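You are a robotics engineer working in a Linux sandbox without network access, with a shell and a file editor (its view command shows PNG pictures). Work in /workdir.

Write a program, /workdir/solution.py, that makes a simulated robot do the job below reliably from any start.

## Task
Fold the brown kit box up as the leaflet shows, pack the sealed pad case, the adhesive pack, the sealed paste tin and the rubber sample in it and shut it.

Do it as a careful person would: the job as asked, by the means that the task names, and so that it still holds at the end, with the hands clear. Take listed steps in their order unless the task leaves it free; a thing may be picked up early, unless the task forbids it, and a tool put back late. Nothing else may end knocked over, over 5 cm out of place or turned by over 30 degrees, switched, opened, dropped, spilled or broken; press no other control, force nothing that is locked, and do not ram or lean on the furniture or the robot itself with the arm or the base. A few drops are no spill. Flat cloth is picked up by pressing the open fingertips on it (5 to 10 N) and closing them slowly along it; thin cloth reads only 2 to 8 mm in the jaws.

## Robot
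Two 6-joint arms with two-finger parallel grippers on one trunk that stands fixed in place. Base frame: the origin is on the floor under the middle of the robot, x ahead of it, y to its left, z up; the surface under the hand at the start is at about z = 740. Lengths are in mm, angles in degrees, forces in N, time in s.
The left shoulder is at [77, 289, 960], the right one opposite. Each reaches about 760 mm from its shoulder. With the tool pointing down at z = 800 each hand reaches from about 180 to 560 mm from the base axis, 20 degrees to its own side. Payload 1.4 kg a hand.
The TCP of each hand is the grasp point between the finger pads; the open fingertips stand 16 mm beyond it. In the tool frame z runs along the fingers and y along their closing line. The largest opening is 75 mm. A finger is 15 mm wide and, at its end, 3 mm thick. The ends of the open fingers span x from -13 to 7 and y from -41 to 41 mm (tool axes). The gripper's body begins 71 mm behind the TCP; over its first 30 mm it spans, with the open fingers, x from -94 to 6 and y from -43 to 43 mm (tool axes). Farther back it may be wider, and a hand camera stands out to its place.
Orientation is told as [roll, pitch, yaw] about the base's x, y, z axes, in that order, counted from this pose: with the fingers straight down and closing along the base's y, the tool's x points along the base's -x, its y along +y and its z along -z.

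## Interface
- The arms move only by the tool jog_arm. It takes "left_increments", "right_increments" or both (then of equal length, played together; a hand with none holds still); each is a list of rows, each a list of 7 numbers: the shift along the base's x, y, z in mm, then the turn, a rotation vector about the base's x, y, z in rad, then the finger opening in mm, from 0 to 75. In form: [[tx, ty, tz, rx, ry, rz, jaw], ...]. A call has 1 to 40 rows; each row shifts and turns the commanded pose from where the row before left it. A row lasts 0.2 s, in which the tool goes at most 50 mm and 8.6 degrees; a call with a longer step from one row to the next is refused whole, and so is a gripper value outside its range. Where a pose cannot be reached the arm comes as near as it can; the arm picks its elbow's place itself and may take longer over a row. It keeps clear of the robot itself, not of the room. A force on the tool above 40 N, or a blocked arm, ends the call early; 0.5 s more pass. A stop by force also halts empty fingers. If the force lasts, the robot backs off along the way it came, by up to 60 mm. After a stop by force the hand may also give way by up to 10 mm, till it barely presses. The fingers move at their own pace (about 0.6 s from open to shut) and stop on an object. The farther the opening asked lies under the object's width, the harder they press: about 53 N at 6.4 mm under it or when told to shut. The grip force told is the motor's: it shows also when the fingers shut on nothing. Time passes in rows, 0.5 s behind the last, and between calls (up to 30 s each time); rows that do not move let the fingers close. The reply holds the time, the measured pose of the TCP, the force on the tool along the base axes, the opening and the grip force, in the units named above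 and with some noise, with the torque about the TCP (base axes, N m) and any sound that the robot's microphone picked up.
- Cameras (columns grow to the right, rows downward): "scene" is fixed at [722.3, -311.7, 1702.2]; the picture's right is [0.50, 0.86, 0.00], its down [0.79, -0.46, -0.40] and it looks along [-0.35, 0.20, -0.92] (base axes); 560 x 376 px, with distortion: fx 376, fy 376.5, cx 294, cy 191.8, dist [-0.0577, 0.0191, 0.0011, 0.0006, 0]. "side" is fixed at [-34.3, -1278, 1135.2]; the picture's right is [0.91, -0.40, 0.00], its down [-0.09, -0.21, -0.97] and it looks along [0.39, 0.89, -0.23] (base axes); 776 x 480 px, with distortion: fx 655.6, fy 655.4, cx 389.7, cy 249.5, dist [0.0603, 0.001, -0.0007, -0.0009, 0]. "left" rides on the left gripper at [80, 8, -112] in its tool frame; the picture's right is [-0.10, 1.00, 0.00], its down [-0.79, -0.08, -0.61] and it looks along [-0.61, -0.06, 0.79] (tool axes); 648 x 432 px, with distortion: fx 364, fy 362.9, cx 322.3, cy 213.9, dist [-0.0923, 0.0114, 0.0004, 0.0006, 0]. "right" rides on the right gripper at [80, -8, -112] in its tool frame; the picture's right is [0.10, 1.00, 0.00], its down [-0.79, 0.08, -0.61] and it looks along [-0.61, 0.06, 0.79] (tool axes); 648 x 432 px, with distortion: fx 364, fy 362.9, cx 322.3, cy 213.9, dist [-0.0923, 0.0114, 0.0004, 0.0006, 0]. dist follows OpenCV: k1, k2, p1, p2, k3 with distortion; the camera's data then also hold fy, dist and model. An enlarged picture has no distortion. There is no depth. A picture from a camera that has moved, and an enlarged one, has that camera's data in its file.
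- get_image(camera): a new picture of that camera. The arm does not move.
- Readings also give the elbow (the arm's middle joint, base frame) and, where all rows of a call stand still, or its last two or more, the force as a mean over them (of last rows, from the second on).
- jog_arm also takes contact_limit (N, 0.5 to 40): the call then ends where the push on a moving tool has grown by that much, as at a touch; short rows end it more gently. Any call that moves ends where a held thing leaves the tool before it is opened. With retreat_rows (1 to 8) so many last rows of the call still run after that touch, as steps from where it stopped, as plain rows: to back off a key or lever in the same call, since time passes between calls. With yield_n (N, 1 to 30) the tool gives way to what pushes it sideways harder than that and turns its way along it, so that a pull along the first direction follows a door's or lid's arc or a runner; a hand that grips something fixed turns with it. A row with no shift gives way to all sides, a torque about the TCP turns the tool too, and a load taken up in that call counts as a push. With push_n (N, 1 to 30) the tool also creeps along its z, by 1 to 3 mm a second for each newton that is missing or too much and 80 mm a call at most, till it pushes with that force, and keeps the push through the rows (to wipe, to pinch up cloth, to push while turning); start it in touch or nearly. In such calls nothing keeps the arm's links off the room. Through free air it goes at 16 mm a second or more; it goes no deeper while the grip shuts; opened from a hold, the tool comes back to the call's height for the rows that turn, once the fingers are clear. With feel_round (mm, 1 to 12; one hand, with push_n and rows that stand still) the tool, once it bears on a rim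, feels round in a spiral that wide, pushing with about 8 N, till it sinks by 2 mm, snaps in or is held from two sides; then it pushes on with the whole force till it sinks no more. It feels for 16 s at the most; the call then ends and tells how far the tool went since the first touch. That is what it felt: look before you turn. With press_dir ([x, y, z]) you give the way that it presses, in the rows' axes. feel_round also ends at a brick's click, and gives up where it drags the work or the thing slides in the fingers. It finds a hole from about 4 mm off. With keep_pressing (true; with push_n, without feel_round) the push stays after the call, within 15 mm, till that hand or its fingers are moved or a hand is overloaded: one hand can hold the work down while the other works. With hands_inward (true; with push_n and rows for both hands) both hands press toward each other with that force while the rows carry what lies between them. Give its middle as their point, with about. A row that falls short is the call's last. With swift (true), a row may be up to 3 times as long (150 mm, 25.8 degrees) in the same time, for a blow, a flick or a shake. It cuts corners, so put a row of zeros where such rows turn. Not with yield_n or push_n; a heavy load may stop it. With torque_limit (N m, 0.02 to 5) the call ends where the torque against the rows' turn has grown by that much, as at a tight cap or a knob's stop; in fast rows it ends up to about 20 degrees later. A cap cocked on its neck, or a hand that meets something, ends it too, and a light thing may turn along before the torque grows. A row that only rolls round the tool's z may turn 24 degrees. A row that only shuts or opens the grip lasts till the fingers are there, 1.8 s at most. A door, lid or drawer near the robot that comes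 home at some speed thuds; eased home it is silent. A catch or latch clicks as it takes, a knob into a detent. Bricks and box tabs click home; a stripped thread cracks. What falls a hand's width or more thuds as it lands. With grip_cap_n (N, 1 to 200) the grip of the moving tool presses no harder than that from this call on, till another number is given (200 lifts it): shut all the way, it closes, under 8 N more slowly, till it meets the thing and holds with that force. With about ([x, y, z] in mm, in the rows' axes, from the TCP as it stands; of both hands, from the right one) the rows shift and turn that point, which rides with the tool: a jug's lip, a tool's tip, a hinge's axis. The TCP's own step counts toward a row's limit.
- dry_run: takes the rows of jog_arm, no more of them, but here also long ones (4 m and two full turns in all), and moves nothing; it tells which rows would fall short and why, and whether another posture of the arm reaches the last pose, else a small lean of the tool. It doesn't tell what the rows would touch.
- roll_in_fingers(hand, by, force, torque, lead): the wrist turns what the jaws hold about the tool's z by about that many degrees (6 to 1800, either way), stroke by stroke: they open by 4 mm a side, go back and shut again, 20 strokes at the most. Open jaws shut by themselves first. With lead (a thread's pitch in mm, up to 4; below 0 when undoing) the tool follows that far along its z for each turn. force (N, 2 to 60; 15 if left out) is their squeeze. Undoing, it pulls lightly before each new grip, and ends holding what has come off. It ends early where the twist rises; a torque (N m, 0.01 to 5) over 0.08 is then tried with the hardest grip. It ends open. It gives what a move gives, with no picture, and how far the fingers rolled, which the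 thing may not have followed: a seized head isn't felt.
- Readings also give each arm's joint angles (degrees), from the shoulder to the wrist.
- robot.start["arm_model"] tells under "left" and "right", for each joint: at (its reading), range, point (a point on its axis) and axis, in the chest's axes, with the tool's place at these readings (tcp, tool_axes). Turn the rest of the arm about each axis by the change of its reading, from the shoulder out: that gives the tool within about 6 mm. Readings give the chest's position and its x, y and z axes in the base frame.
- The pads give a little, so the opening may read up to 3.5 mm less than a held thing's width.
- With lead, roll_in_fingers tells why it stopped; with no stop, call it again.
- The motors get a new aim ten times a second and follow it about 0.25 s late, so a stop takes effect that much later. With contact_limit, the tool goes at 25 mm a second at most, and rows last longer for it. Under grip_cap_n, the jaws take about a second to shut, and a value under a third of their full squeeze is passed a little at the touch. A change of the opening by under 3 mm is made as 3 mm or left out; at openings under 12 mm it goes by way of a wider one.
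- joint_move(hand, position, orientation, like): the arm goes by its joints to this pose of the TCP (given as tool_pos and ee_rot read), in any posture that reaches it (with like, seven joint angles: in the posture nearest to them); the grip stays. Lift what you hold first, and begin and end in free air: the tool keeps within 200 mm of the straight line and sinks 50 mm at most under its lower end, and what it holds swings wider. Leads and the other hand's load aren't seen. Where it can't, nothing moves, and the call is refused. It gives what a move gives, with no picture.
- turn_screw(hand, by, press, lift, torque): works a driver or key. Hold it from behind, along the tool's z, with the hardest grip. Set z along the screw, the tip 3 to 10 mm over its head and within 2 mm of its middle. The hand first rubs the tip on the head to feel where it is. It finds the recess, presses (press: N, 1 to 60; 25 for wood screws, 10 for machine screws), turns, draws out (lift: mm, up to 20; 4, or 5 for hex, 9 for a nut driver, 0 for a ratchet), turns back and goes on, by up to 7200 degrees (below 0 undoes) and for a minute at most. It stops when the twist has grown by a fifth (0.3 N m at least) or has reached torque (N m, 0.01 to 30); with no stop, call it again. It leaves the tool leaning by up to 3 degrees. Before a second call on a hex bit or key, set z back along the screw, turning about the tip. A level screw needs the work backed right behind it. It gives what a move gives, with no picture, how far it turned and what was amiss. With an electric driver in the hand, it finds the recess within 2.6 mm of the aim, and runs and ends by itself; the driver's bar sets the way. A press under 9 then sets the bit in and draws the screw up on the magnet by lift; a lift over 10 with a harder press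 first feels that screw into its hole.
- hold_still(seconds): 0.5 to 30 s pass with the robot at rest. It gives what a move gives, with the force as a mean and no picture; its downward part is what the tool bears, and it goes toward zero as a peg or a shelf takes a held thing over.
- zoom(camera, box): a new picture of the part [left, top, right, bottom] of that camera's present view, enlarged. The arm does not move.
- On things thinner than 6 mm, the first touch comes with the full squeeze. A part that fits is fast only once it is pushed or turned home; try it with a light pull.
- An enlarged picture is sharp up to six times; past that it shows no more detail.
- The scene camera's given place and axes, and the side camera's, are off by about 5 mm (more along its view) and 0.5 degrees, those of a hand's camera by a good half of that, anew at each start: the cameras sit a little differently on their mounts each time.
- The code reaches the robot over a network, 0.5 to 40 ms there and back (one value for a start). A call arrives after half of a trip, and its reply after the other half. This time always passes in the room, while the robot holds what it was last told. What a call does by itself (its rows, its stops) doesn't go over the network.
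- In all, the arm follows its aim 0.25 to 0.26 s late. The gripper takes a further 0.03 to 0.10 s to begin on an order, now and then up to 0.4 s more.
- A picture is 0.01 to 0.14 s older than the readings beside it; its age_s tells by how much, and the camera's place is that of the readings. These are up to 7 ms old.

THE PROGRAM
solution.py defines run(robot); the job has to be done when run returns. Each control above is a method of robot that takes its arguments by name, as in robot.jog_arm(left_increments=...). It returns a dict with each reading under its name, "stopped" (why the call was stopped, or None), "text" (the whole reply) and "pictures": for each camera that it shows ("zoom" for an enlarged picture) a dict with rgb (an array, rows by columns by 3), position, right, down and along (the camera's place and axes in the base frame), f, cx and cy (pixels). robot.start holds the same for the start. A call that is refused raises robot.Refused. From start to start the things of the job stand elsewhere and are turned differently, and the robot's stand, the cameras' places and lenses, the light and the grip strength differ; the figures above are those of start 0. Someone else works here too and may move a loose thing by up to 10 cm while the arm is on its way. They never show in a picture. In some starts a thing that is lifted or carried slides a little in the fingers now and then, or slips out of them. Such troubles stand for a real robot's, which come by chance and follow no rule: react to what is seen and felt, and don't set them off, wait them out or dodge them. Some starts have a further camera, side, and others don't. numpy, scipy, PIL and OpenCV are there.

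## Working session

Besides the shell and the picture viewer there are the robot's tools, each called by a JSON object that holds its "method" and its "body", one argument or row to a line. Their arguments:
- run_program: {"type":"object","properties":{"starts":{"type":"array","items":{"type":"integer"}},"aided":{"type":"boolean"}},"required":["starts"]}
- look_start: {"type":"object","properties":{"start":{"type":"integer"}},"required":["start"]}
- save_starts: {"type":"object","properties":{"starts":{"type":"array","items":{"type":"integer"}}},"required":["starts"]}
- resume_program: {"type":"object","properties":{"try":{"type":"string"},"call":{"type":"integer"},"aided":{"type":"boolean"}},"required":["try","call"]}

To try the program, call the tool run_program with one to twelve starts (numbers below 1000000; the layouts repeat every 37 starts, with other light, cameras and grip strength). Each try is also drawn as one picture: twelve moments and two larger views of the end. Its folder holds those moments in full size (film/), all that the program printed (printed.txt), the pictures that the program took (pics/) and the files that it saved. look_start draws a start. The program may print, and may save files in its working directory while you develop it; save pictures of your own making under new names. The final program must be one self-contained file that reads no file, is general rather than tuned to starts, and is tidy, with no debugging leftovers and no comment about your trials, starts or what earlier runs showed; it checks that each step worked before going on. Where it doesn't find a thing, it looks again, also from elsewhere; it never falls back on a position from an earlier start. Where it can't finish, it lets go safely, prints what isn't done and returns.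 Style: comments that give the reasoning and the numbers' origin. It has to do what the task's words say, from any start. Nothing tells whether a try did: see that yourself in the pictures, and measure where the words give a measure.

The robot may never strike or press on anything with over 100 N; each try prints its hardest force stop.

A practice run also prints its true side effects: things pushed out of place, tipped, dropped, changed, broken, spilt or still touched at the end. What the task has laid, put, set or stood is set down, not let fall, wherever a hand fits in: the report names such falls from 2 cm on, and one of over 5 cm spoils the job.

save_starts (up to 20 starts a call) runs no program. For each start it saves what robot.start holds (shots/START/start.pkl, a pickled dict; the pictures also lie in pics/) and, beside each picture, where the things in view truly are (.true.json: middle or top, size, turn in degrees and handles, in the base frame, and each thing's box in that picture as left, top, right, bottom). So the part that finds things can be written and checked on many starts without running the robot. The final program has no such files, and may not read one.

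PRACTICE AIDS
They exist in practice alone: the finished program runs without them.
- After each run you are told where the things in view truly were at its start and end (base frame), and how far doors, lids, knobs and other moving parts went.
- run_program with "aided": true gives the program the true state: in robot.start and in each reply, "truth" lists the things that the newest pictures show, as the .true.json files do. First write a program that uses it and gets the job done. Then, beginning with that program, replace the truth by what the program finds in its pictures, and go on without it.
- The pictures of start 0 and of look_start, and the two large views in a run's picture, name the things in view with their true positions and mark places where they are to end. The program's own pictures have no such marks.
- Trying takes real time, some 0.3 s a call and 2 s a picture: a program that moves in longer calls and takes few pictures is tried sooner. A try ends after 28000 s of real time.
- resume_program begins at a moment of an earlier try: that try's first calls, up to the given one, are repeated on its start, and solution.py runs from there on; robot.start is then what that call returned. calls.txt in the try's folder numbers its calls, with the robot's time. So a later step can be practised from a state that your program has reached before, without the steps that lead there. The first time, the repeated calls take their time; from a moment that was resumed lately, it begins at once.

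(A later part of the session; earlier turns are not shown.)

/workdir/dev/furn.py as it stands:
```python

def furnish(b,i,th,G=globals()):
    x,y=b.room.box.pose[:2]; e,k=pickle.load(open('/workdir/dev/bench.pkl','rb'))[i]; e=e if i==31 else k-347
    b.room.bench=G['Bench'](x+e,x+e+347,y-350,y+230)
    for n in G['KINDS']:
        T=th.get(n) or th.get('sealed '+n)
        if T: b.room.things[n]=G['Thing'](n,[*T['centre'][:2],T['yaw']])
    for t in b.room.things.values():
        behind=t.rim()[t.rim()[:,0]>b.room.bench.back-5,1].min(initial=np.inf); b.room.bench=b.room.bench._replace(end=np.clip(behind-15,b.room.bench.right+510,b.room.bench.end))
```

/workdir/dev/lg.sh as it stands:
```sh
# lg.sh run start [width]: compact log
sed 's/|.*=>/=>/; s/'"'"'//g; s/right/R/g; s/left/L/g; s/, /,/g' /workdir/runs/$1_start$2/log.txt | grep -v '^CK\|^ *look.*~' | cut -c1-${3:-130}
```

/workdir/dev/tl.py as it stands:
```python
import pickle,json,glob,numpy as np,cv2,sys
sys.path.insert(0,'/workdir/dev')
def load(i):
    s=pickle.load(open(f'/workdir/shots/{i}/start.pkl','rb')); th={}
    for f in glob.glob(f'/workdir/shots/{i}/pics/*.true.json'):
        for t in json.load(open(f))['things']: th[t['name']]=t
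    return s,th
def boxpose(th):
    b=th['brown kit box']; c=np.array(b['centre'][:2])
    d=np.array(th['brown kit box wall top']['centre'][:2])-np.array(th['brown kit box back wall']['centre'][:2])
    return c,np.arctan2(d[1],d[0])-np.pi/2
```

```bash
cd /workdir; cat src/5_ctl.py
```

```text
# ---------------------------------------------------------------- driving the arms

class Arm:
    """Aims the joints beyond their goal by just what friction and the wanted force take away."""

    def __init__(self, hand, reply):
        self.hand = hand
        self.cal = np.zeros(18)
        self.jaw = 75.
        self.read(reply)
        self.restart()
        self.adrift = False

    def read(self, reply):
        self.R = Rotation.from_euler('xyz', reply[self.hand + '_ee_rot'], degrees=True).as_matrix() @ DOWN
        self.p = np.array(reply[self.hand + '_tool_pos']) + self.R @ TIP
        self.q = ik(self.hand, self.p, self.R)[0]
        self.gap = reply[self.hand + '_finger_gap']
        self.grip = reply[self.hand + '_grip_force']

    def restart(self):
        """After a stop the robot's command is where the hand stands, give or take a few mm."""
        self.sent, self.adrift = (self.p, self.R), True
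        self.aim, self.goal, self.drag, self.wrench = self.q, self.q, np.zeros(6), np.zeros(6)

    def links(self):
        return self.q + sag(self.hand, self.q) + play(self.aim - self.q)

    def pose(self):
        return true_pose(self.hand, self.links(), self.cal)

    def key(self):
        return Key(*true_pose(self.hand, self.goal + sag(self.hand, self.goal), self.cal), self.jaw, self.wrench)

    def carries(self):
        return self.jaw == 0 and self.gap > 13

    def placed(self, points):
        foot = shoulder(self.hand) - 40 * UP
        return foot + (points - foot) @ turn(self.cal[15:]).T + self.cal[12:15]

    def shape(self, *keys):
        """The arm's balls and the guard's, as it stands or at each of these keys."""
        q, aim, jaw = self.goal[None], self.aim[None], np.array([self.jaw])
        if keys:
            p, R, jaw, wrench = (np.array([key[i] for key in keys], float) for i in range(4))
            q = link_angles(self.hand, p, R, self.cal)[0]
            aim = q + give(self.hand, q + self.cal[:6], wrench)
        return self.placed(arm_balls(self.hand, q + self.cal[:6], jaw)[0]), guard_balls(*arm_balls(self.hand, aim, jaw))

    def rows_to(self, aim, jaw):
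        p, R = fk(self.hand, aim)[:2]
        shift = (p - R @ TIP) - (self.sent[0] - self.sent[1] @ TIP)
        spin = turn_of(R @ self.sent[1].T)
        count = int(max(norm(shift) / 49, norm(spin) / 8.5)) + 1
        self.sent, self.aim, self.jaw = (p, R), aim, float(jaw)
        return [[*(shift / count).tolist(), *np.radians(spin / count).tolist(), self.jaw]] * count

    def rows(self, links, jaws, wrenches):
        rows = []
        for q, extra, jaw in zip(links - sag(self.hand, links), give(self.hand, links + self.cal[:6], wrenches), jaws):
            self.drag = np.clip(self.drag + 8 * (q - self.goal), -DRAG_DOWN - LASH, DRAG_UP + LASH)
            self.goal = q
            rows += self.rows_to(q + self.drag + extra, jaw)
        self.wrench = wrenches[-1]
        return rows

    def force(self):
        """The force that the tip exerts, from the joints' lag; friction makes it unsure by some 3 N."""
        weight = 1 / np.array([.45, 1.8, 1.3, .14, .14, .14]) * STIFF
        per_newton = give(self.hand, np.tile(self.q, (3, 1)), np.eye(6)[:3])
        return np.linalg.lstsq((per_newton * weight).T, (self.aim - self.q) * weight, rcond=None)[0]


PARK = {'left': Key(np.array([270., 350, 930]), tool(0), 75), 'right': Key(np.array([230., -520, 950]), tool(-45), 75)}


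class Rig:
    def __init__(self, robot):
        self.robot = robot
        self.reply = robot.start
        self.arms = {hand: Arm(hand, robot.start) for hand in HANDS}
        self.room = Room(self.arms)
        self.belief = Belief()
        self.clicks = 0

    def take(self, reply):
        self.reply = reply
        for arm in self.arms.values():
            arm.read(reply)
        self.clicks += 'click' in (reply.get('heard') or '')

    def send(self, hand, rows, rest=0, others=(), **settings):
        """Plays the rows, and those of the other hand beside them."""
        plays = {hand: rows, OTHER[hand]: list(others)} if others else {hand: rows}
        count = max(len(rows), len(others)) + rest
        plays = {name: own + [[0.] * 6 + [self.arms[name].jaw]] * (count - len(own)) for name, own in plays.items()}
        for i in range(0, count, 40):
            self.take(self.robot.jog_arm(**{name + '_increments': own[i:i + 40] for name, own in plays.items()}, **settings))
            short = [f'{name}: {value}' for name, value in self.reply.items() if 'reach' in name]
            if self.reply['stopped'] or short:
                for name, own in plays.items():
                    self.arms[name].jaw = own[i:i + 40][-1][6]
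                for name in HANDS if self.reply['stopped'] else plays:
                    self.arms[name].restart()
                raise Stopped(f"{hand} hand: {self.reply['stopped'] or short[0]}")

    def move(self, hand, keys, step=12., rest=0, brace=0., **settings):
        """Straight through the keys, `step` mm a row. The other hand takes up the share `brace` of the level push."""
        arm, other = self.arms[hand], self.arms[OTHER[hand]]
        path = between([arm.key(), *keys], step, min(6., step / 2), 2 if brace else 4)
        links, others = link_angles(hand, path.p, path.R, arm.cal)[0], ()
        if brace:
            still = np.tile(link_angles(other.hand, *other.key()[:2], other.cal)[0], (len(links), 1))
            others = other.rows(still, [other.jaw] * len(links), -brace * path.wrench * [1, 1, 0, 0, 0, 0])
        self.send(hand, arm.rows(links, path.jaw, path.wrench), rest, others, **settings)

    def insist(self, hand, key, *pace, **settings):
        """Card that gives way between the fingers is reported as a lost load; the move then goes on."""
        for _ in range(3):
            try:
                return self.move(hand, [key], *pace, **settings)
            except Stopped as stop:
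                if 'held thing' not in str(stop):
                    raise

    def wait(self, seconds):
        self.take(self.robot.hold_still(seconds=seconds))

    def settle(self, hand, tolerance=.8):
        """Nudges the joints that friction has left short of their goal."""
        arm = self.arms[hand]
        for _ in range(4):
            if norm(arm.pose()[0] - arm.key().p) < tolerance:
                return
            lag = arm.aim - arm.q
            error = arm.goal - arm.q - play(lag)
            drag = np.where(error > 0, DRAG_UP, -DRAG_DOWN)
            # A joint that already pulls the right way needs only the rest added; any other has to
            # cross its friction first.
            aim = np.where(lag * np.sign(error) > .6 * np.abs(drag), arm.aim + error, arm.goal + .85 * drag)
            aim = np.where(np.abs(error) > .06, aim, arm.aim)
            arm.drag = aim - arm.goal
            self.send(hand, arm.rows_to(aim, arm.jaw), 1)

    def route(self, hand, key):
        """A way through free air: up as far as needed, across by the joints, and down."""
        arm, best = self.arms[hand], (-np.inf, None)
        ends = [arm.key(), key]
        first, last = arm.goal + sag(hand, arm.goal), link_angles(hand, key.p, key.R, arm.cal)[0]
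        at_ends = [self.room.margin_of_joints(hand, q[None], q[None], Key(None, None, np.array([end.jaw])))
                   for q, end in zip((first, last), ends)]
        ways = product((0, 50, 120, 220), (0, 50, 120, 220), (0, 70), (0, 70))
        for *lifts, inward, ahead in sorted(ways, key=sum):
            vias = []
            for end, lift in zip(ends, lifts):
                toward = (shoulder(hand) - end.p) * [1, 1, 0]
                p = end.p + lift * UP + (inward * toward / norm(toward) + ahead * EX) * min(lift / 120, 1)
                vias.append(link_angles(hand, p, end.R, arm.cal)[0].clip(Q_LOW + 6, Q_HIGH - 6) if lift else None)
            corners = [q for q in (first, *vias, last) if q is not None]
            links = []
            for a, b in zip(corners, corners[1:]):
                (p0, p1), (R0, R1) = fk(hand, np.array([a, b]))[:2]
                count = int(max(norm(p1 - p0) / 35, norm(turn_of(R1 @ R0.T)) / 7, np.abs(b - a).max() / 7)) + 1
                links += list(np.linspace(a, b, count + 1)[1:])
            links = np.array(links)
            jaws = np.interp(np.linspace(0, 1, len(links) + 1)[1:], [.3, .7], [arm.jaw, key.jaw])
            fine = np.concatenate([(links + np.r_[[first], links[:-1]]) / 2, links])
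            margin = self.room.margin_of_joints(hand, fine, fine, Key(None, None, np.r_[jaws, jaws]), need=best[0])
            # The hand cuts corners at this speed, so 20 mm is wanted, but no more than the ends have.
            if margin > best[0] + .5:
                best = margin, (links, jaws)
            if margin > min(20, min(at_ends) - 1):
                break
        return best[0] - min(at_ends[0], -1.5), best[1]

    def travel(self, hand, key, rest=0):
        arm = self.arms[hand]
        for _ in range(3):
            margin, (links, jaws) = self.route(hand, key)
            if margin < -3:
                self.escape(hand)
                continue
            try:
                self.send(hand, arm.rows(links, jaws, np.zeros((len(links), 6))), rest, grip_cap_n=200)
            except Stopped:
                if norm(arm.key().p - key.p) > 15:
                    continue
            if arm.adrift:    # only a move by the joints sets the command outright
                p, R = arm.sent
                self.take(self.robot.joint_move(hand=hand, position=(p - R @ TIP).tolist(), like=list(self.reply[hand + '_joint angles']),
                                                orientation=Rotation.from_matrix(R @ DOWN).as_euler('xyz', degrees=True).tolist()))
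                arm.adrift = False
            return
        raise Stopped(f'no free way for the {hand} hand')

    def park(self, hand):
        if norm(self.arms[hand].key().p - PARK[hand].p) > 30:
            self.travel(hand, PARK[hand])

    def escape(self, hand, jaw=75):
        """After a move that went wrong: opens and draws back, from wherever the hand stands. Fingers that
        are shut on nothing stay so."""
        jaw = 0 if self.arms[hand].gap < 1 else jaw
        for _ in range(3):
            p, R = self.arms[hand].key()[:2]
            try:
                self.move(hand, [Key(p, R, jaw)], rest=2, grip_cap_n=200)
                self.move(hand, [Key(p + (TABLE + 95 - p[2]).clip(10) * (UP - R[:, 2]) / (1 - R[2, 2]), R, jaw)])
                return
            except Stopped:
                continue

    @contextmanager
    def backing_off(self, *hands):
        """If a move ends early, these hands let go and draw back. The box may have slid; the caller looks next."""
        try:
            yield
        except Stopped as stop:
            print('Backing off.', stop)
            for hand in hands:
                self.escape(hand)
            self.belief.moved(15)
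            self.room.unrest += 1

    def picture(self, camera, data=None):
        """A new picture, with both arms and what they carry blanked out of it."""
        picture = Picture(camera, data or self.robot.get_image(camera=camera)['pictures'][camera])
        if camera in HANDS:    # the camera's place tells where the arm has come to rest
            arm, (place, axes) = self.arms[camera], MOUNT[camera]
            arm.R = picture.axes @ axes.T
            arm.p = picture.position - arm.R @ place
            arm.q = ik(camera, arm.p, arm.R)[0]
            picture.links = arm.links()
        eye, axes = self.belief.camera(picture)
        for hand, arm in self.arms.items():
            balls = arm.placed(arm_balls(hand, (arm.links() + arm.cal[:6])[None], np.array([arm.gap]))[0][0])
            picture.hide(balls, RADII + (4 if hand == camera else 8), eye, axes)
            if arm.carries():
                picture.hide(arm.pose()[0][None], [42], eye, axes)
        return picture

    def believe(self):
        self.room.box_is(self.belief.box())
        for hand, arm in self.arms.items():
            arm.cal = self.belief.x[Belief.PART[hand]]

    def look(self, camera, picture=None, states=()):
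        """Brings the belief up to date with a new picture. Returns the fit, or None if the box is not seen.
        `states` are other angles that some creases may well have."""
        picture = picture or self.picture(camera)
        belief, rivals = deepcopy(self.belief), []
        fit = belief.update(picture)
        if fit.astray.any() or fit.share < .7:    # an earlier fit may have been wrong, or a crease has crept
            rival = deepcopy(self.belief)
            rival.loosen('angles', 12. * CARRIES[fit.astray].any(0) * rival.loose * (rival.x[Belief.PART['angles']] > 3))
            rivals.append((rival, 12, 12))
        for state in states:
            rivals.append((deepcopy(self.belief), 5, 2))
            for name, angle in state.items():
                rivals[-1][0].folded(name, angle, 12)
        for rival, mm, tries in rivals:
            rival.moved(mm)
            again = rival.update(picture, tries)
            if again.share >= GOOD_FIT and (again.score > fit.score + 3 or fit.share < GOOD_FIT):
                belief, fit = rival, again
        if fit.share < GOOD_FIT:    # someone may have moved the box
            pictures = [self.picture('scene'), picture]
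            belief.search(pictures, 140, 42)
            fit = [belief.update(one) for one in pictures][-1]
        if fit.share < GOOD_FIT:
            return None
        self.belief = belief
        self.believe()
        return fit
```

```bash
cd /workdir; sh dev/lg.sh 102 85 150 | head -30; echo; sh dev/lg.sh 102 93 150 | head -24; grep -l "Flatten fw" runs/*/log.txt | wc -l;  grep -h "Flatten fw" runs/*/log.txt | sed 's/|.*=>/=>/' | tail -8
```

```text
== find the blank  [ 401. -174.  -35.] [ 403. -174.  -35.]
Lift far (R,0,-1,40) => 8 d 2 0 0 t73
Lift far (R,0,-1,40) => 20 d 1 -1 0 t97
Climb far (R,0,-1,59) => 87 d 4 -1 0 t130
Lift near (R,0,1,40) => 16 d -3 3 1 t152
Climb near (R,0,1,40) => 75 d 0 3 0 t184
shift [ 409. -187.    0.] (near,0,1,0) => 69 d 38 -52 9 t208
Lift top (R,-50,1,40) => -0,11,0 d 1 1 0 t237
shift [ 444. -187.    0.] (near,0,1,0) => 75 d 35 23 7 t262
(b,step)
  File "solution.py",line 2557,in attempt
    return step(rig)
  File "solution.py",line 1597,in raise_sides
    raise_panel(rig,top,LIFTED)    # a start on the inner wall,for which the ears would be in the way later
    ~~~~~~~~~~~^^^^^^^^^^^^^^^^^^^^
  File "solution.py",line 1588,in raise_panel
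    pinch(rig,name,*make_room(rig,plan_pinch,name,enough + 2))
                      ~~~~~~~~~^^^^^^^^^^^^^^^^^^^^^^^^^^^^^^^^^^^
  File "solution.py",line 2717,in make_room
    try: return _mr(b,planner,*a,**k)
                ~~~^^^^^^^^^^^^^^^^^^
  File "solution.py",line 1561,in make_room
    plan,score = planner(room,room.box,-np.inf,*task)
                  ~~~~~~~^^^^^^^^^^^^^^^^^^^^^^^^^^^^^^^^
  File "solution.py",line 1459,in plan_pinch
    rolls = {min(roll,GOAL[name] - 90) for roll in Climb.rolls}
                       ~~~~^^^^^^
KeyError: top


== find the blank  [ 455. -235.  -30.] [ 460. -237.  -30.]
Lift far (R,60,1,40) => 7 d -2 0 -1 t72
Lift far (R,60,1,40) => 18 d 0 0 0 t94
Climb far (R,60,1,56) => 85 d 7 0 0 t128
Lift near (R,0,1,40) => 5 d -2 1 0 t150
Lift near (R,0,1,40) => 7 d -2 2 0 t167
Lift near (R,0,1,40) => 22 d -1 1 0 t189
Climb near (R,-60,1,40) => 75 d 0 0 1 t222
shift [ 487. -246.    0.] (near,0,1,0) => 75 d 54 -61 0 t245
  ! 156 shift R: r 2 (R): the arm was blocked; the commanded pose is now the meas
Backing off. R hand: stopped in row 2 (R hand): the arm was blocked; the commanded pose is now the measured one
shift [ 507. -246.    0.] (near,0,1,0) => 76 d -48 42 23 t272
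Lift top (R,-50,1,40) => -0,1,-0 d 1 3 0 t296
Lift top (R,-50,1,40) => -0,5,-1 d 0 2 0 t318
Lift top (R,-50,1,40) => -0,9,-1 d 0 2 0 t338
Lift top (R,-50,1,40) => -0,15,0 d 1 2 0 t360
== raise the side walls top=15 near=76 far=84 ffe=-8 fbe=-8 [ 462. -241.   -8.] [ 468. -243.   -7.]
ear nbe (R,-1,0) (-72,125,0,25,-60) => 92,76,y-1 d -1 -2 -1 t411
ear fbe (R,1,0) (-72,125,0,25,-60) => 91,85,y-1 d -2 -1 -1 t460
ear nfe (R,-1,0) None => 84,76,y-1 d 1 -1 -1 t509
shift [ 447. -246.    0.] (near,0,1,0) => 76 d -4 -6 4 t542
ear ffe (R,1,0) (-72,125,45,55,-35) => 84,86,y0 d 0 1 0 t588
== fold the ears in top=15 near=76 nfe=84 nbe=92 far=86 ffe=84 fbe=91 [ 459. -248.   -6.] [ 462. -252.   -6.]
shift [ 429. -241.  -24.] (near,0,1,0) => 76 d -26 10 -18 t610
0
```

```bash
cd /workdir; sh dev/lg.sh 102 82 130 | head -110 | grep -v '^ *look'
```

```text
== find the blank  [ 363. -126.  -18.] [ 367. -127.  -18.]
Lift far (R,60,-1,40) => 14 d 1 0 0 t82
Climb far (R,0,-1,59) => 87 d 1 -1 0 t116
shift [ 388. -130.  -12.] (far,50,-1,0) => 87 d 23 0 6 t134
Lift near (R,60,1,40) => 19 d -2 1 0 t155
Climb near (R,0,1,40) => 75 d -3 -1 0 t191
Lift top (R,-50,1,40) => -0,1,11 d 0 1 0 t212
Lift top (R,-50,1,40) => -0,1,18 d 0 1 0 t235
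== raise the side walls inner=18 near=75 far=86 ffe=-13 fbe=-14 [ 385. -125.  -12.] [ 387. -126.  -12.]
ear fbe (R,1,0) (-72,125,0,25,-60) => 92,87,y0 d 0 1 0 t288
ear nfe (L,-1,15) (-35,-170,0,0,0) => 86,75,y1 d -3 1 1 t327
ear nbe (R,-1,15) (35,125,0,25,-60) => 93,76,y-1 d -2 0 -1 t369
shift [ 320. -120.    0.] (far,0,-1,0) => 87 d -58 8 12 t390
ear ffe (L,1,0) (35,-170,0,0,0) => 85,88,y0 d 0 0 0 t431
== fold the ears in inner=18 near=75 nfe=85 nbe=93 far=88 ffe=85 fbe=92 [ 322. -114.    0.] [ 324. -116.    0.]
shift [ 388. -130.  -12.] (far,50,1,0) => 88 d 72 -12 -12 t477
roll_front (-35,-15) (-50,1,-30) (60,20,20,-90,18) n238 [ 393. -128.  -12.]
    r75 -0,1,18 | r2 -0,1,18 | r2 -0,1,18 |    look 245 L 0.97 inner:0/18~0 top:16/1~1
l0 -0,1,18 | l0 -0,1,18 | l0 4,6,30 | l0 14,11,36 | l0 35,7,27 | l0 64,5,25 | l16 90,5,24 | l36 90,11,34 | l36 90,25,41 | l34 90,6
l10 90,69,110 | l9 90,70,110 | l9 90,70,110 | r2 90,70,110 | r75 90,70,110 | r75 90,70,110 | r0 90,70,110 | r0 90,70,110 | r0 90,7
=> 52,40,65 d 43 207 2 t592
shift [393. -93.   0.] (near,-50,1,0) => 76 d 0 0 0 t623
shift [393. -93.   0.] (near,-50,1,0) => 76 d -37 -178 10 t671
   cpu plan_front 39
roll_front (-15,-28) (-50,1,-30) (74,10,20,-90,18) n307 [396. -94.  -0.]
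r75 51,40,65 | r2 50,40,65 | r2 50,40,65 |    look 314 L 0.83 nbe:89/93~1 inner:99/65~4 top:-7/40~4 nfe:84/88~3 front:64/50~1 ffe:
l75 50,40,65 | l75 72,40,65 | l75 82,40,65 | l44 90,40,65 | l47 82,45,82 | l36 87,53,93 | l23 89,60,103 | l26 89,60,103 | l11 90,6
r0 90,68,112 | r0 90,68,112 | l10 90,70,108 | l13 90,70,109 | l35 90,70,108 | r0 88,55,94 | l35 87,52,94 |    look 345 scene 0.75 
=> 50,39,66 d 24 148 -3 t808
shift [393. -93.   0.] (near,0,1,0) => 76 d -22 -157 3 t858
roll_front (-15,-28) (-50,1,-30) (74,10,20,-90,18) n366 [ 395. -107.   -0.]
r75 47,40,67 | r2 47,40,67 | r2 47,40,67 |    look 373 L 0.88 nbe:88/93~1 ffe:77/85~3
l75 47,40,67 | l75 82,40,67 | l75 90,40,67 | l50 90,40,67 | l46 86,47,85 | l34 88,53,97 | l24 89,59,104 | l11 90,64,114 | l9 90,64
r0 90,65,114 | r0 90,66,114 | l11 90,70,108 | l13 90,70,108 | l35 90,70,108 | r0 88,53,96 | l35 88,52,96 |    look 403 scene 0.76 
=> 52,39,68 d 26 209 -5 t1005
shift [393. -93.   0.] (near,0,1,-20) => 76 d -26 -219 6 t1059
roll_front (-15,-28) (-50,1,-30) (74,10,20,-90,18) n426 [ 393. -117.   -0.]
r75 51,39,68 | r2 50,39,68 | r2 50,39,68 |    look 433 L 0.86 nbe:89/93~1 top:65/39~4 inner:43/68~4
l75 50,39,68 | l75 83,39,68 | l75 90,39,68 | l51 90,39,68 | l35 88,54,94 | l25 89,58,103 | l8 90,63,117 | l8 90,63,117 | r2 90,63,
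r0 90,63,116 | r0 90,64,116 | l11 90,70,108 | l14 90,70,107 | l35 90,70,107 | r0 88,54,94 | l35 88,53,94 |    look 461 scene 0.75 
=> 52,39,68 d 15 134 -4 t1209
shift [393. -93.   0.] (near,0,1,0) => 77 d 0 0 0 t1246
shift [375. -93.   0.] (near,0,1,0) => 76 d -33 -132 4 t1294
   cpu plan_front 55
roll_front (-35,-15) (-50,1,-30) (74,10,10,-90,18) n487 [ 377. -101.   -0.]
=> 46,39,69 d 0 0 0 t1308
roll_front (-35,-15) (-50,1,-30) (74,10,10,-90,18) n489 [ 375. -117.   -0.]
r75 46,39,69 | r2 46,39,69 | r2 46,39,69 |    look 496 L 0.81 nbe:84/93~3 top:28/39~7 nfe:83/88~2 front:63/46~1 fbe:72/92~2 ffe:81
l75 46,39,69 | l75 69,39,69 | l75 80,39,69 | l48 87,39,69 | l45 81,45,83 | l34 87,50,96 | l24 88,57,102 | l24 89,59,106 | l11 90,6
r0 90,66,114 | r0 90,66,114 | l11 90,70,108 | l13 90,70,108 | l35 90,70,108 | r0 88,55,94 | l35 87,52,91 |    look 527 scene 0.76 
=> 52,39,68 d 31 131 -3 t1415
shift [ 393. -101.    0.] (near,0,1,0) => 76 d -14 -105 3 t1464
roll_front (-15,-28) (-50,1,-30) (74,10,20,-90,18) n545 [390. -98.  -0.]
r75 51,39,68 | r2 51,39,68 | r2 51,39,68 |    look 552 L 0.76 nbe:85/93~2 inner:99/68~3 top:-0/39~3 nfe:73/88~2 front:61/51~1 fbe:
l75 51,39,68 | l75 79,39,68 | l75 87,39,68 | l45 90,39,68 | l45 82,44,84 | l36 86,51,95 | l24 88,57,102 | l24 89,59,106 | l11 90,6
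r0 90,66,114 | r0 90,66,114 | l11 90,70,108 | l14 90,70,108 | l34 90,70,108 | r0 88,56,95 | l35 87,52,92 |    look 583 scene 0.75 
=> 52,39,68 d 21 128 -3 t1588
shift [390. -97.  -3.] (near,0,1,0) => 77 d 0 0 0 t1631
shift [373. -98.  -2.] (near,-50,1,0) => 77 d 0 0 0 t1665
shift [ 393. -101.    0.] (near,0,1,0) => 76 d -19 -132 3 t1710
   cpu plan_front 76
roll_front (-15,-28) (-50,1,-30) (74,10,20,-90,18) n618 [388. -99.   0.]
r75 51,39,68 | r2 50,39,68 | r2 50,39,68 |    look 625 L 0.81 inner:99/68~5 top:-3/39~5 nfe:83/87~2 front:63/50~1 fbe:62/91~7
l75 50,39,68 | l75 78,39,68 | l75 87,39,68 | l44 90,39,68 | l44 82,44,83 | l37 86,52,94 | l24 88,58,102 | l24 89,59,105 | l11 90,6
r0 90,66,114 | r0 90,66,114 | l10 90,70,108 | l13 90,70,108 | l35 90,70,108 | r0 88,54,94 | l35 88,51,96 |    look 656 scene 0.75 
=> 52,39,68 d 21 132 -3 t1821
shift [393. -51.   0.] (near,0,1,0) => 76 d -20 -79 3 t1876
   cpu plan_front 63
roll_front (-35,-15) (-50,1,-30) (74,10,20,-90,18) n675 [387. -32.  -0.]
r75 51,39,68 | r2 51,39,68 | r2 51,39,68 |    look 682 L 0.89 nfe:83/88~2 front:59/51~1 fbe:87/91~1
l75 51,39,68 | l75 74,39,68 | l75 84,39,68 | l50 90,39,68 | l47 83,45,81 | l37 86,52,92 | l24 88,58,102 | l24 89,58,104 | l11 90,6
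r0 90,66,114 | r0 90,66,114 | l11 90,70,107 | l14 90,70,107 | l35 90,70,107 | r0 88,55,95 | l35 88,54,93 |    look 713 scene 0.75 
=> 52,39,69 d 15 117 -2 t2012
shift [393. -48.   0.] (near,-50,1,0) => 76 d -15 -125 2 t2074
   cpu plan_front 67
roll_front (-35,-15) (-50,1,-30) (74,10,20,-90,18) n735 [388. -50.  -0.]
r75 51,39,68 | r2 51,39,68 | r2 51,39,68 |    look 742 L 0.82 top:30/39~6 nfe:96/88~5 front:58/51~1
l75 51,39,68 | l75 76,39,68 | l75 86,39,68 | l49 90,39,68 | l46 83,45,83 | l37 86,53,93 | l23 89,59,104 | l11 90,64,114 | l9 90,64
r0 90,65,115 | r0 90,65,114 | l11 90,70,108 | l13 90,70,108 | l35 90,70,108 | r0 88,56,96 | l35 87,50,91 |    look 772 scene 0.74 
=> 52,39,69 d 15 111 -3 t2208
Beginning the step anew: the tabs do not catch in their slots
shift [391. -46.  -2.] (near,0,1,0) => 77 d 0 0 0 t2284
shift [ 389. -134.   -3.] (near,-50,1,0) => 77 d 0 0 0 t2330
shift [390. -95.  -3.] (near,-50,1,0) => 76 d -15 -154 0 t2395
   cpu plan_front 153
roll_front (-35,-15) (-50,1,-30) (74,10,20,-90,18) n805 [389. -92.  -2.]
r75 51,39,68 | r2 50,39,68 | r2 50,39,68 |    look 812 L 0.83 nfe:100/88~5 ffe:79/85~2
l75 50,39,68 | l75 80,39,68 | l75 90,39,68 | l49 90,39,68 | l35 88,53,92 | l23 89,58,104 | l11 90,64,114 | l8 90,64,115 | r2 90,64
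r0 90,65,115 | r0 90,65,115 | l11 90,70,108 | l13 90,70,108 | l34 90,70,108 | r0 88,57,96 | l35 87,53,92 |    look 841 scene 0.80 
=> 52,39,68 d 24 133 -2 t2506
shift [ 375. -101.    0.] (near,0,1,0) => 76 d -38 -155 5 t2552
roll_front (-35,-15) (-50,1,-30) (74,10,20,-90,18) n858 [ 374. -118.    0.]
    r75 49,39,69 | r2 49,39,68 | r2 49,39,68 |    look 865 L 0.81 top:-3/39~4 inner:100/68~4 nfe:76/88~3
l75 49,39,68 | l75 83,39,68 | l75 90,39,68 | l45 90,39,68 | l44 85,47,83 | l36 88,54,94 | l25 89,58,103 | l10 90,64,115 | l8 90,64
r0 90,64,116 | r0 90,64,116 | l11 90,70,108 | l14 90,70,108 | l34 90,70,108 | r0 88,58,97 | l35 88,53,93 |    look 895 scene 0.75 
=> 52,39,68 d 33 141 -3 t2646
shift [375. -51.   0.] (near,0,1,0) => 76 d -36 -72 3 t2705
   cpu plan_front 55
roll_front (-35,-15) (-50,1,-30) (74,10,20,-90,18) n911 [375. -49.  -0.]
r75 51,39,68 | r2 51,39,68 | r2 51,39,68 |    look 918 L 0.89 top:51/39~4 inner:56/68~4 ffe:80/85~2
l75 51,39,68 | l75 82,39,68 | l75 90,39,68 | l51 90,39,68 | l35 88,53,92 | l23 89,58,104 | l12 90,63,113 | l8 90,65,115 | r2 90,65
r0 90,64,115 | r0 90,65,115 | l11 90,70,108 | l13 90,70,108 | l34 90,70,108 | r0 88,56,96 | l35 88,52,92 |    look 947 scene 0.75 
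=> 52,39,68 d 20 95 -2 t2832
shift [ 375. -137.    0.] (near,0,1,0) => 76 d -13 -190 2 t2899
   cpu plan_front 28
roll_front (-35,-15) (-50,1,-30) (74,10,20,-90,18) n972 [ 378. -145.    1.]
    r75 48,39,69 | r2 48,39,69 | r2 48,39,69 |    look 979 L 0.78 ffe:61/85~2
l75 48,39,69 | l75 81,39,69 | l75 90,39,69 | l50 90,39,69 | l35 88,53,93 | l23 89,59,104 | l10 90,64,115 | l8 90,64,116 | r2 90,64
r0 90,64,116 | r0 90,64,116 | l10 90,69,109 | l13 90,70,109 | l35 90,70,108 | r0 88,56,96 | l35 87,52,92 |    look 1008 scene 0.74
=> 52,39,68 d 40 160 -6 t3020
```

```bash
cd /workdir; cat src/9_front.py
```

```text
# ---------------------------------------------------------------- the front wall, with two hands

# The near wall leans out, which lifts its ear above the front wall. There the ear would jam under the inner
# wall by friction, so the right hand keeps the near wall upright while the left one works.

FRONT_PARTS = 'front', 'top', 'inner', 'near front ear', 'far front ear'


def aside(key):
    """From here the right hand can turn and travel without coming near the left one."""
    return key._replace(p=key.p - 100 * EY + 15 * UP)


def hold_keys(box, *grip):
    """Shut on the near wall, keeping it upright and pressing it on the bench."""
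    keys = wall_keys(box, 'near', *grip)
    origin, axis = box.crease('near')
    keys[-1] = keys[-1]._replace(R=turn(axis) @ keys[-1].R)
    return keys + [keys[-1]._replace(wrench=wrench_at(-12 * UP, origin - keys[-1].p), folds={'near': 90})]


def plan_hold(room, box, floor, work):
    """The best way for the right hand to hold the box while the left one goes through `work`."""
    def margin_of(grip, need):
        keys = hold_keys(box, *grip)
        return min(box.crease('near')[0][0] - room.bench.edge - 6, room.margin('right', [aside(keys[0]), *keys], ['near'], need, swept, box))

    swept = room.arms['left'].shape(*work)
    return room.best([(abs(along) / 25 + abs(lean) / 10, (along, flip, lean))
                      for along, flip, lean in product((0, -25, -50), (1, -1), (0, -15, -30))], margin_of, floor)


class Roll:
    """The left hand's inner fingertip on the inner wall, `radius` from its crease. It pushes with `force`
    and pulls `outward` along the card. Where no gap is given, the outer finger is on the front wall, and
    pushes that `inward`. The tip's corner and the arm's bending put the touch 3 mm ahead of the tip."""

    def __init__(self, box, along, lean):
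        self.box, self.along, self.lean = box, along, lean
        self.start = [box.angles[name] for name in FRONT_PARTS[:3]]

    def key(self, front, top, inner, radius, roll, gap, force, outward=0., inward=0., off=3.):
        u, v = self.box.axes[:, 0], self.box.axes[:, 1]
        folds = {'front': front, 'top': top, 'inner': inner}
        R, t = self.box.folded(folds).frames()['inner']
        tip = t + R @ [self.along, PANELS['inner'].pivot[1] + radius, -off * min(1, (270 - front - top - inner) / 60)]
        turned = turn(-roll * u) @ turn(self.lean * v)
        y, z = turned @ v, -turned @ UP
        gap = (88 - self.box.local(tip)[1]) / cos(roll) if gap is None else gap
        return Key(tip + gap / 2 * y, np.stack([cross(y, z), y, z], 1), gap,
                   wrench_at(R @ [0, outward, force], -gap / 2 * y) + wrench_at(-inward * v, gap / 2 * y), folds)

    def lag(self, arm, key):
        """How far the inner fingertip is short of its place at this key, across the card."""
        p, R = arm.pose()
        return (key.p - key.jaw / 2 * key.R[:, 1] - p + arm.gap / 2 * R[:, 1]) @ self.box.folded(key.folds).frames()['inner'][0][:, 2]

    def behind(self, front, off, force):
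        """The hand wide open, with its outer fingertip on the front wall."""
        folds = dict(zip(FRONT_PARTS, (front, *self.start[1:])))
        R, t = self.box.folded(folds).frames()['front']
        axes = self.key(*self.start, 0, 42, 0, 0).R
        lever = 37.5 * axes[:, 1]
        return Key(t + R @ [self.along, PANELS['front'].pivot[1] + 38, -off] - lever, axes, 75, wrench_at(force * R[:, 2], lever), folds)

    def raising(self):
        """The shut fingers go under the lifted edge and rise at once, or their tips would dig into the bench.
        They carry it round; the front wall has the longer lever and stands up first. If the wall has sprung
        back and the inner wall overhangs, the outer finger does that."""
        def level(out, height, push=0.):
            return self.key(*self.start, 0, 42, 0, 0)._replace(p=self.box.point(self.along, out, height), wrench=wrench_at(push * (UP - v)))

        v, (front, top, inner) = self.box.axes[:, 1], self.start
        if top + inner > 65:
            near = self.behind(front, 8, 0)
            return ([near._replace(p=near.p - 75 * near.R[:, 2]), near] + [self.behind(angle, 1, 4) for angle in ((front + 88) / 2, 88)]
                    + [self.key(89, top, inner, 40 if top + inner > 84 else 22, 25, None, 1, 0, 4)])
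        (_, foot, under), (_, edge, high) = (self.box.local(self.key(*self.start, radius, 42, 0, 0, off=0).p) for radius in (7, 50))
        edge, low = max(edge, foot + 10), np.clip(high - 9, 6, max(under, 9))
        bent = max(top + inner - 2, 28)
        rows = [(12, bent + 2, 4, 10, 42, 0, 3.2, .5, .5, 2), (30, bent, 2, 10, 42, 0, 4.5, .5, 0, 2),
                (55, bent, 2, 10, 42, 0, 4, .3, 0, 2), (85, bent, 2, 10, 42, 15, 3.5, 0, 0, 1)]
        return ([level(edge + 45, 65), level(edge + 14, low + 2), level(edge - 4, low), level(max(edge - 16, foot + 2), low + 8, 2.5)]
                + [self.key(*row) for row in rows if row[0] > front + 5])

    def rolling(self):
        """Of two creases in a row, the one that gives first takes all the bend. The top one has to, so the
        fingertip stays close to it until it is square. It then goes out, for the lever that the tabs need
        to scrape over the floor."""
        #       front top inner radius roll gap force outward inward
        rows = [(89, 40, 5, 18, 38, 36, 5, .5), (89, 60, 7, 20, 32, 38, 7.5), (89, 85, 9, 22, 24, None, 8, 0, 2),
                (89, 85, 10, 40, 20, None, 3, 2, 4), (89, 92, 25, 40, 10, None, 6, 1, 3), (89, 90, 50, 40, 0, None, 5.5, 2.5, 4),
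                (89, 88, 72, 41, 0, None, 5, 3, 6)]
        return [row for row in rows if row[1] + row[2] > sum(self.start[1:]) + 10]

    def closing(self):
        keys = [self.key(89, 78, 100, 42, 0, None, 6, 3, 7)]
        shut = keys[0]._replace(jaw=4, wrench=wrench_at(-self.box.axes[:, 1] - 6 * UP))
        free = Key(shut.p, shut.R, 35, folds=shut.folds)
        return keys + [shut, free, free._replace(p=free.p + 70 * UP)]

    def keys(self):
        return self.raising() + [self.key(*row) for row in self.rolling()] + self.closing()

    def work(self, rig):
        """Where the card does not give, the push grows by 2 N at a time, as long as the arm can take that."""
        arm = rig.arms['left']
        for key in self.raising()[1:]:
            rig.insist('left', key, 6, rest=2)
        for row in self.rolling():
            for extra in (0, 2, 4, 6) if row[4] else (0, 2):
                key = self.key(*row[:6], row[6] + extra, *row[7:])
                rig.insist('left', key, 6, rest=2)
                if self.lag(arm, key) < 3 + row[3] / 15 or norm(arm.sent[0] - arm.p) > 95:
                    break
        for key in self.closing()[:2]:
            rig.insist('left', key, 6, rest=3)
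        if not 6 < arm.gap < 11:
            raise Stopped('the inner wall did not go down')


def strip_keys(box, along, lean, roll, spin, force):
    """The flat of the shut fingertips on the strip between the two creases. The tabs stand in their slots'
    mouths; they click home at about 12 N, and 26 N levels the strip."""
    R, p = box.axes @ turn(roll * EX) @ turn(lean * EY) @ tool(spin), box.point(along, 79.5, 57.5)
    return [Key(p - 40 * R[:, 2], R, 0), Key(p + 6 * UP, R, 0)] + [Key(p, R, 0, wrench_at(-push * UP)) for push in (3, force)]


def plan_press(room, box, floor, places, force, other):
    def margin_of(press, need):
        keys = strip_keys(box, *press)
        return min(box.point(press[0], 83, 0)[0] - room.bench.edge - 10,
                   room.margin('right', [aside(keys[0]), *keys], FRONT_PARTS + SIDES, need, other, box))

    return room.best([(abs(lean) / 10 + abs(roll - 5) / 10, (along, lean, roll, spin, force))
                      for along, lean, roll, spin in product(places, (0, 10, 20, -10, -20), (0, 10, 20), (-90, 90))], margin_of, floor)


def plan_front(room, box, floor, name):
    def left_margin(grip, need):
        work = Roll(box, *grip).keys()
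        margin = min(box.point(grip[0], 83, 0)[0] - room.bench.edge - 6, room.margin('left', work, FRONT_PARTS, need, room.parked('right'), box))
        if margin < need:
            return margin
        hold, first = plan_hold(room, box, 2 * need - 6, work)
        if hold is None:
            return -np.inf
        press, second = plan_press(room, box.folded(work[-3].folds), 2 * need - 6, (60, 74), 18, room.arms['left'].shape(work[-3]))
        others[grip] = hold, press
        return min(margin, 3 + min(first, second) / 2) if press else -np.inf

    others = {}
    grip, score = room.best([(abs(along + 20) / 25 + abs(lean + 12) / 8, (along, lean))
                             for along, lean in product((-15, -35, -55), (-5, -15, -28))], left_margin, floor)
    return grip and (grip, *others[grip]), score


def press_strip(rig, press):
    """Returns the way back."""
    over = strip_keys(rig.room.box, *press)[0]
    rig.travel('right', aside(over))
    rig.move('right', [over], 20, rest=1)
    rig.look('right')
    keys = strip_keys(rig.room.box, *press)
    rig.move('right', keys[1:2], 6, rest=1)
    rig.settle('right')
    rig.move('right', keys[2:], 4, rest=3)
    return keys[2::-1] + [aside(over)]


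def check_front(rig, clicked):
    """Without a click the wall may well have sprung open again, and the side walls with it."""
    if not clicked:
        for name in SIDES + FRONT_PARTS[3:]:
            rig.belief.folded(name, 82, 9)
    rig.belief.moved(8)
    recognise(rig, 'left', FRONT_PARTS[:3], ((0, 15, 0), (15, 30, 8), (42, 30, 15), (50, 48, 45), (70, 55, 78), (90, 78, 102)), 6)


def roll_front(rig, grip, holder, press):
    """The right hand holds a side wall upright, as a stop for the front wall, while the left one rolls the
    inner wall over. Then the left one keeps it there while the right one presses the tabs home."""
    room, left, clicks = rig.room, rig.arms['left'], rig.clicks
    if arrive(rig, 'right', hold_keys(room.box, *holder)[0]):
        hold = hold_keys(room.box, *holder)
        with rig.backing_off(*HANDS):
            rig.move('right', hold[1:2])
            rig.move('right', hold[2:4], 4, rest=3)
            if not 1 < rig.arms['right'].gap < 5:
                raise Stopped('the side wall was not caught')
            rig.move('right', hold[4:])
            rig.belief.folded('near', 89, 2)
            rig.belief.moved(3)
            rig.believe()
            rig.travel('left', Roll(room.box, *grip).raising()[0], 1)
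            rig.look('left')
            roll = Roll(room.box, *grip)
            for name, angle in zip(FRONT_PARTS, (45, 45, 45, 88, 88)):
                rig.belief.folded(name, angle, 3 if 'ear' in name else 20)
            roll.work(rig)
            rig.move('right', hold[3:4])
            rig.move('right', hold[1:2], 6, rest=1)
            rig.move('right', [hold[0], aside(hold[0])])
            for name, angle in zip(FRONT_PARTS + ('near', 'far'), (90, 72, 108, 89, 89, 88.5, 88.5)):
                rig.belief.folded(name, angle, 1.5)
            rig.belief.moved(6)
            rig.believe()
            back = press_strip(rig, press)
            for jaw in (9.5, 13, 35):
                rig.insist('left', Key(*left.key()[:2], jaw), rest=3)
            rig.move('right', back, 8)
            rig.move('left', roll.closing()[-1:])
        check_front(rig, rig.clicks > clicks)


def level_strip(rig):
    rig.park('left')
    press = plan_press(rig.room, rig.room.box, -np.inf, (0, -35, -65), 27, rig.room.parked('left'))[0]
    if press:
        with rig.backing_off('right'):
            rig.move('right', press_strip(rig, press), 8)


def fold_front(rig):
    """The tabs click home. A wall that stands without that may only be jammed, and has to bear two presses."""
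    room, clicks, presses = rig.room, rig.clicks, 0
    for _ in range(10):
        if room.box.angles['front'] < 84 or room.box.angles['top'] + room.box.angles['inner'] < 160:
            if room.box.angles['front'] < 20:    # a try that failed may have pushed an ear out
                fold_ears(rig)
            clicks, presses = rig.clicks, 0
            roll_front(rig, *make_room(rig, plan_front, 'front wall'))
        elif presses == 2 or presses and rig.clicks > clicks:
            rig.belief.locked(*FRONT_PARTS, *SIDES)
            rig.believe()
            return
        else:
            level_strip(rig)
            presses += 1
            check_front(rig, rig.clicks > clicks)
    raise Trouble('the tabs do not catch in their slots')
```

```bash
cd /workdir; grep -n -A3 "^roll_front" runs/102_start82/log.txt | sed 's/   look.*//' | (head -6; echo ...; tail -9) | cut -c1-700; grep -n "^CK" runs/102_start82/log.txt
```

```text
35:roll_front (-35, -15) (-50, 1, -30) (60, 20, 20, -90, 18) n238 [ 393. -128.  -12.]
36-    r75 -0,1,18 | r2 -0,1,18 | r2 -0,1,18 | 
37-l0 -0,1,18 | l0 -0,1,18 | l0 4,6,30 | l0 14,11,36 | l0 35,7,27 | l0 64,5,25 | l16 90,5,24 | l36 90,11,34 | l36 90,25,41 | l34 90,64,41 | l52 90,61,36 | l46 90,67,52 | l34 90,68,72 | l23 90,69,91 |   ! 260 move left: r 3 (left): the held thing left the tool; the commanded pose is now t
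38-l10 90,69,110 | l9 90,70,110 | l9 90,70,110 | r2 90,70,110 | r75 90,70,110 | r75 90,70,110 | r0 90,70,110 | r0 90,70,110 | r0 90,70,110 | l10 90,70,109 | l13 90,70,109 | l35 90,70,108 | r0 88,55,96 | l35 88,54,96 | 
--
49:roll_front (-15, -28) (-50, 1, -30) (74, 10, 20, -90, 18) n307 [396. -94.  -0.]
...
224:roll_front (-35, -15) (-50, 1, -30) (74, 10, 20, -90, 18) n1036 [374. -67.   0.]
225-    
226-r75 50,39,68 | r2 50,39,68 | r2 50,39,68 | 
227-l74 50,39,68 | l75 80,39,68 | l75 90,39,68 | l48 90,39,68 | l36 88,52,92 | l23 89,58,103 | l14 90,63,110 | l9 90,64,116 | r2 90,64,116 | r75 90,65,115 | r75 90,65,115 | r0 90,65,115 | 
--
235:roll_front (-35, -15) (-50, 1, -30) (74, 10, 20, -90, 18) n1089 [388. -96.  -2.]
236-    
237-r75 50,39,68 | r2 50,39,68 | r2 50,39,68 | 
238-l75 50,39,68 | l75 81,39,68 | l75 90,39,68 | l52 90,39,68 | l35 88,53,92 | l26 89,58,102 | l11 90,63,113 | l8 90,64,116 | r2 90,64,116 | r75 90,64,116 | r75 90,64,116 | r0 90,64,116 | 
2:CK 1 30 t51
15:CK 2 140 t235
32:CK 3 221 t431
245:CK 4 1141 t3411
275:CK 5 1444 t3946
280:CK 6 1465 t4007
308:CK 7 1580 t4231
317:CK 8 1600 t4295
```

```bash
cd /workdir; sed -n '228,244p' runs/102_start82/log.txt | cut -c1-420; grep -n "^2[5-8][0-9] " runs/102_start82/calls.txt | cut -c1-110 | head -40; ls runs/102_start82/pics | awk -F_ '$1>=262 && $1<=290' | tr '\n' ' '
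```

```text
r0 90,65,115 | r0 90,65,115 | l10 90,70,108 | l13 90,70,108 | l35 90,70,108 | r0 88,56,95 | l35 87,52,90 |    look 1072 scene 0.74 top:79/39~2 inner:108/68~1 front:87/52~1
   look 1074 left 0.74 inner:53/68~5 front:57/52~1
   look 1076 left 0.83 inner:51/68~5 ffe:81/85~2
=> 52,39,68 d 20 100 -2 t3249
   look 1079 right 0.67 nbe:87/92~3 inner:49/68~11
   look 1088 right 0.93 inner:44/68~5 top:63/39~5
shift [391. -98.  -2.] ('near', -50, 1, 0) | 75/0/76 2/57/92 2/57/88 2/58/88 2/57/90 75/0/76 75/0/76 => 76 d -2 -134 0 t3295
roll_front (-35, -15) (-50, 1, -30) (74, 10, 20, -90, 18) n1089 [388. -96.  -2.]
       look 1091 right 0.92 inner:44/68~4 top:63/39~4
r75 50,39,68 | r2 50,39,68 | r2 50,39,68 |    look 1096 left 0.80 top:61/39~4 inner:47/68~4
l75 50,39,68 | l75 81,39,68 | l75 90,39,68 | l52 90,39,68 | l35 88,53,92 | l26 89,58,102 | l11 90,63,113 | l8 90,64,116 | r2 90,64,116 | r75 90,64,116 | r75 90,64,116 | r0 90,64,116 |    look 1110 right 0.83 inner:108/116~1 top:72/64~1
r0 90,64,116 | r0 90,64,116 | l10 90,70,108 |    SOUND heard click, click 3357.6
l12 90,81,98 | l34 90,81,98 | r0 90,81,98 | l34 90,81,98 |    look 1126 left 0.88 top:72/81~1 inner:107/98~1
=> 90,81,98 d -1 1 0 t3377
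   look 1130 right 0.88 top:71/81~1 inner:107/98~1
   look 1141 left 0.93 top:72/88~1 nfe:82/90~2 inner:107/91~1 far:95/89~1
== roll the front wall over front=90 top=88 inner=91 near=89 nfe=90 nbe=92 far=89 ffe=90 fbe=91 [393. -98.  -1.] [408. -94.  -1.]
250:250 503.9 s jog_arm
251:251 506.1 s jog_arm
252:252 508.8 s jog_arm
253:253 510.1 s jog_arm
254:254 511.4 s jog_arm
255:255 513.0 s jog_arm
256:256 514.4 s jog_arm
257:257 516.1 s jog_arm
258:258 517.9 s jog_arm
259:259 519.2 s jog_arm
260:260 521.1 s jog_arm
261:261 522.4 s jog_arm
262:262 523.8 s jog_arm
263:263 524.5 s jog_arm
264:264 525.7 s jog_arm
265:265 528.8 s jog_arm
266:266 534.6 s jog_arm
267:267 535.4 s joint_move
268:268 537.4 s jog_arm
269:269 537.5 s get_image
270:270 539.8 s jog_arm
271:271 540.7 s jog_arm
272:272 541.7 s jog_arm
273:273 542.6 s jog_arm
274:274 544.9 s jog_arm
275:275 546.5 s jog_arm
276:276 547.8 s jog_arm
277:277 549.4 s jog_arm
278:278 554.9 s jog_arm
279:279 556.6 s jog_arm
280:280 560.2 s jog_arm
281:281 563.3 s jog_arm
282:282 564.1 s joint_move
283:283 564.1 s get_image
284:284 576.6 s get_image
285:285 580.5 s jog_arm
286:286 580.6 s get_image
287:287 591.8 s jog_arm
288:288 591.8 s get_image
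289:289 611.0 s jog_arm
263_right.json 263_right.png 276_right.json 276_right.png 277_scene.json 277_scene.png 279_right.json 279_right.png 284_left.json 284_left.png 
```

```bash
cd /workdir; cat dev/pics.py; ls runs/102_start82/pics/*.png | wc -l; python3 dev/pics.py 102_start82 235 6 3; grep -n "" dev/off.py | head -60
```

```text
# pics.py run_start first_call count [cols]: pictures of the get_image calls from that call on
import sys,glob,os,cv2,numpy as np
d='/workdir/runs/'+sys.argv[1]; calls=[l.split() for l in open(d+'/calls.txt') if l[0].isdigit()]
g=[int(c[0]) for c in calls if c[3] in('get_image','zoom')]
fs=sorted([f for f in glob.glob(d+'/pics/*.png') if not os.path.basename(f).startswith('000')],key=lambda f:int(os.path.basename(f).split('_')[0]))
off=len(fs)-len(g); pairs=[(n,f) for n,f in zip(g[max(-off,0):],fs[max(off,0):]) if n>=int(sys.argv[2])][:int(sys.argv[3])]
cols=int(sys.argv[4]) if len(sys.argv)>4 else 3; w=1260//cols; ims=[]
for n,f in pairs:
    im=cv2.resize(cv2.imread(f),(w,w*2//3),interpolation=cv2.INTER_AREA); cv2.putText(im,'%d %s'%(n,os.path.basename(f)[:-4]),(4,16),0,.5,(0,0,255),2); ims.append(im)
while len(ims)%cols: ims.append(ims[0]*0)
cv2.imwrite('/tmp/m.png',np.vstack([np.hstack(ims[i:i+cols]) for i in range(0,len(ims),cols)])); print(len(g),len(fs))
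325
321 321
1:import sys,pickle,glob,json,time
2:for f in sorted(glob.glob('/workdir/src/[0-9]*.py')): exec(compile(open(f).read(),f,'exec'))
3:np.set_printoptions(precision=1,suppress=True,linewidth=200)
4:exec(open('/workdir/dev/tl.py').read())
5:class FR:
6:    def __init__(s,st): s.start=st
7:def setpose(a,key):
8:    q=link_angles(a.hand,key.p,key.R,a.cal)[0]; a.q=a.goal=q; a.aim=q+give(a.hand,q,key.wrench); a.jaw=key.jaw; a.p,a.R=fk(a.hand,q)[:2]; a.sent=(a.p,a.R)
9:exec(open('/workdir/dev/furn.py').read())
10:def fake(i):
11:    s,th=load(i); c,y=boxpose(th); b=Rig(FR(s)); b.room.box=Box([*c,wrap(np.degrees(y))]); furnish(b,i,th)
12:    for h in HANDS: setpose(b.arms[h],PARK[h])
13:    return b
14:def overlay(bel,pic,fit=None):
15:    eye,axes=bel.camera(pic); e=visible_edges(bel.box(),eye); q=pic.pixels(e.point,eye,axes)
16:    im=((np.exp(pic.logs)-12)*(.6+.4*pic.free[...,None])).clip(0,255).astype(np.uint8)[...,::-1].copy()
17:    for (x,y),w,o in zip(q,e.wide,e.outline): cv2.circle(im,(int(x*8),int(y*8)),9,(0,0,255) if w else (255,0,255) if o else (255,80,0),-1,cv2.LINE_AA,3)
18:    return im
19:def sheet(ims,cols,w=480):
20:    ims=[cv2.resize(a,(w,w*2//3),interpolation=cv2.INTER_AREA) for a in ims]
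21:    while len(ims)%cols: ims.append(ims[0]*0)
22:    cv2.imwrite('/tmp/m.png',np.vstack([np.hstack(ims[i:i+cols]) for i in range(0,len(ims),cols)]))
23:import zlib,os
24:def looks(run):
25:    d=sorted(glob.glob(f'/workdir/runs/{run}*'))[0]; L=pickle.loads(zlib.decompress(open(d+'/looks.pkl','rb').read())); J=[]
26:    for f in sorted(glob.glob(d+'/pics/*.json'),key=lambda f:int(os.path.basename(f).split('_')[0])):
27:        if 'true' in f or 'zoom' in f: continue
28:        j=json.load(open(f)); J.append((f,j))
29:    out=[]; k=0
30:    for cam,links,free,x,P,x1,(pos,truth) in L:
31:        m=[i for i in range(len(J)) if J[i][0].endswith(cam+'.json') and norm(np.array(J[i][1]['position'])-pos)<.08]
32:        if not m or cam=='scene': out.append(None); continue
33:        i=next((i for i in m if i>k),m[-1]); k=i; f,j=J[i]
34:        def make(f=f,j=j,cam=cam,links=links,free=free,x=x,P=P):
35:            j=dict(j,rgb=cv2.imread(f[:-4]+'png')[...,::-1]); p=Picture(cam,j); p.links=links; p.free=np.unpackbits(free)[:p.free.size].reshape(p.free.shape).astype(np.float32)
36:            b=Belief(); b.x,b.P=x.copy(),P.astype(float); return p,b
37:        out.append((os.path.basename(f)[:-5],make,truth,x1))
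38:    return [o for o in out if o]
39:def ckload(run,name):
40:    st=pickle.load(open(sorted(glob.glob(f'/workdir/runs/{run}*'))[0]+f'/ck_{name}.pkl','rb')); b=Rig.__new__(Rig); b.arms={}
41:    for h in HANDS: b.arms[h]=Arm.__new__(Arm); b.arms[h].__dict__.update(st['a'][h])
42:    b.room=Room(b.arms); b.belief=Belief(); b.belief.x,b.belief.P=st['x'],st['P']; b.room.bench=Bench(*(*st['bench'],st['bench'][2]+580)[:4]); b.believe()
43:    for k,d in st.get('things',{}).items(): b.room.things[k]=Thing.__new__(Thing); b.room.things[k].__dict__.update({'packed':d['middle'][2]-d['size'][2]/2>741,**d})
44:    return b
45:def JT(hand,q):
46:    p,R,P,A=fk(hand,q); return np.concatenate([cross(A,p-R@TIP-P)/1000,A],-1)
```

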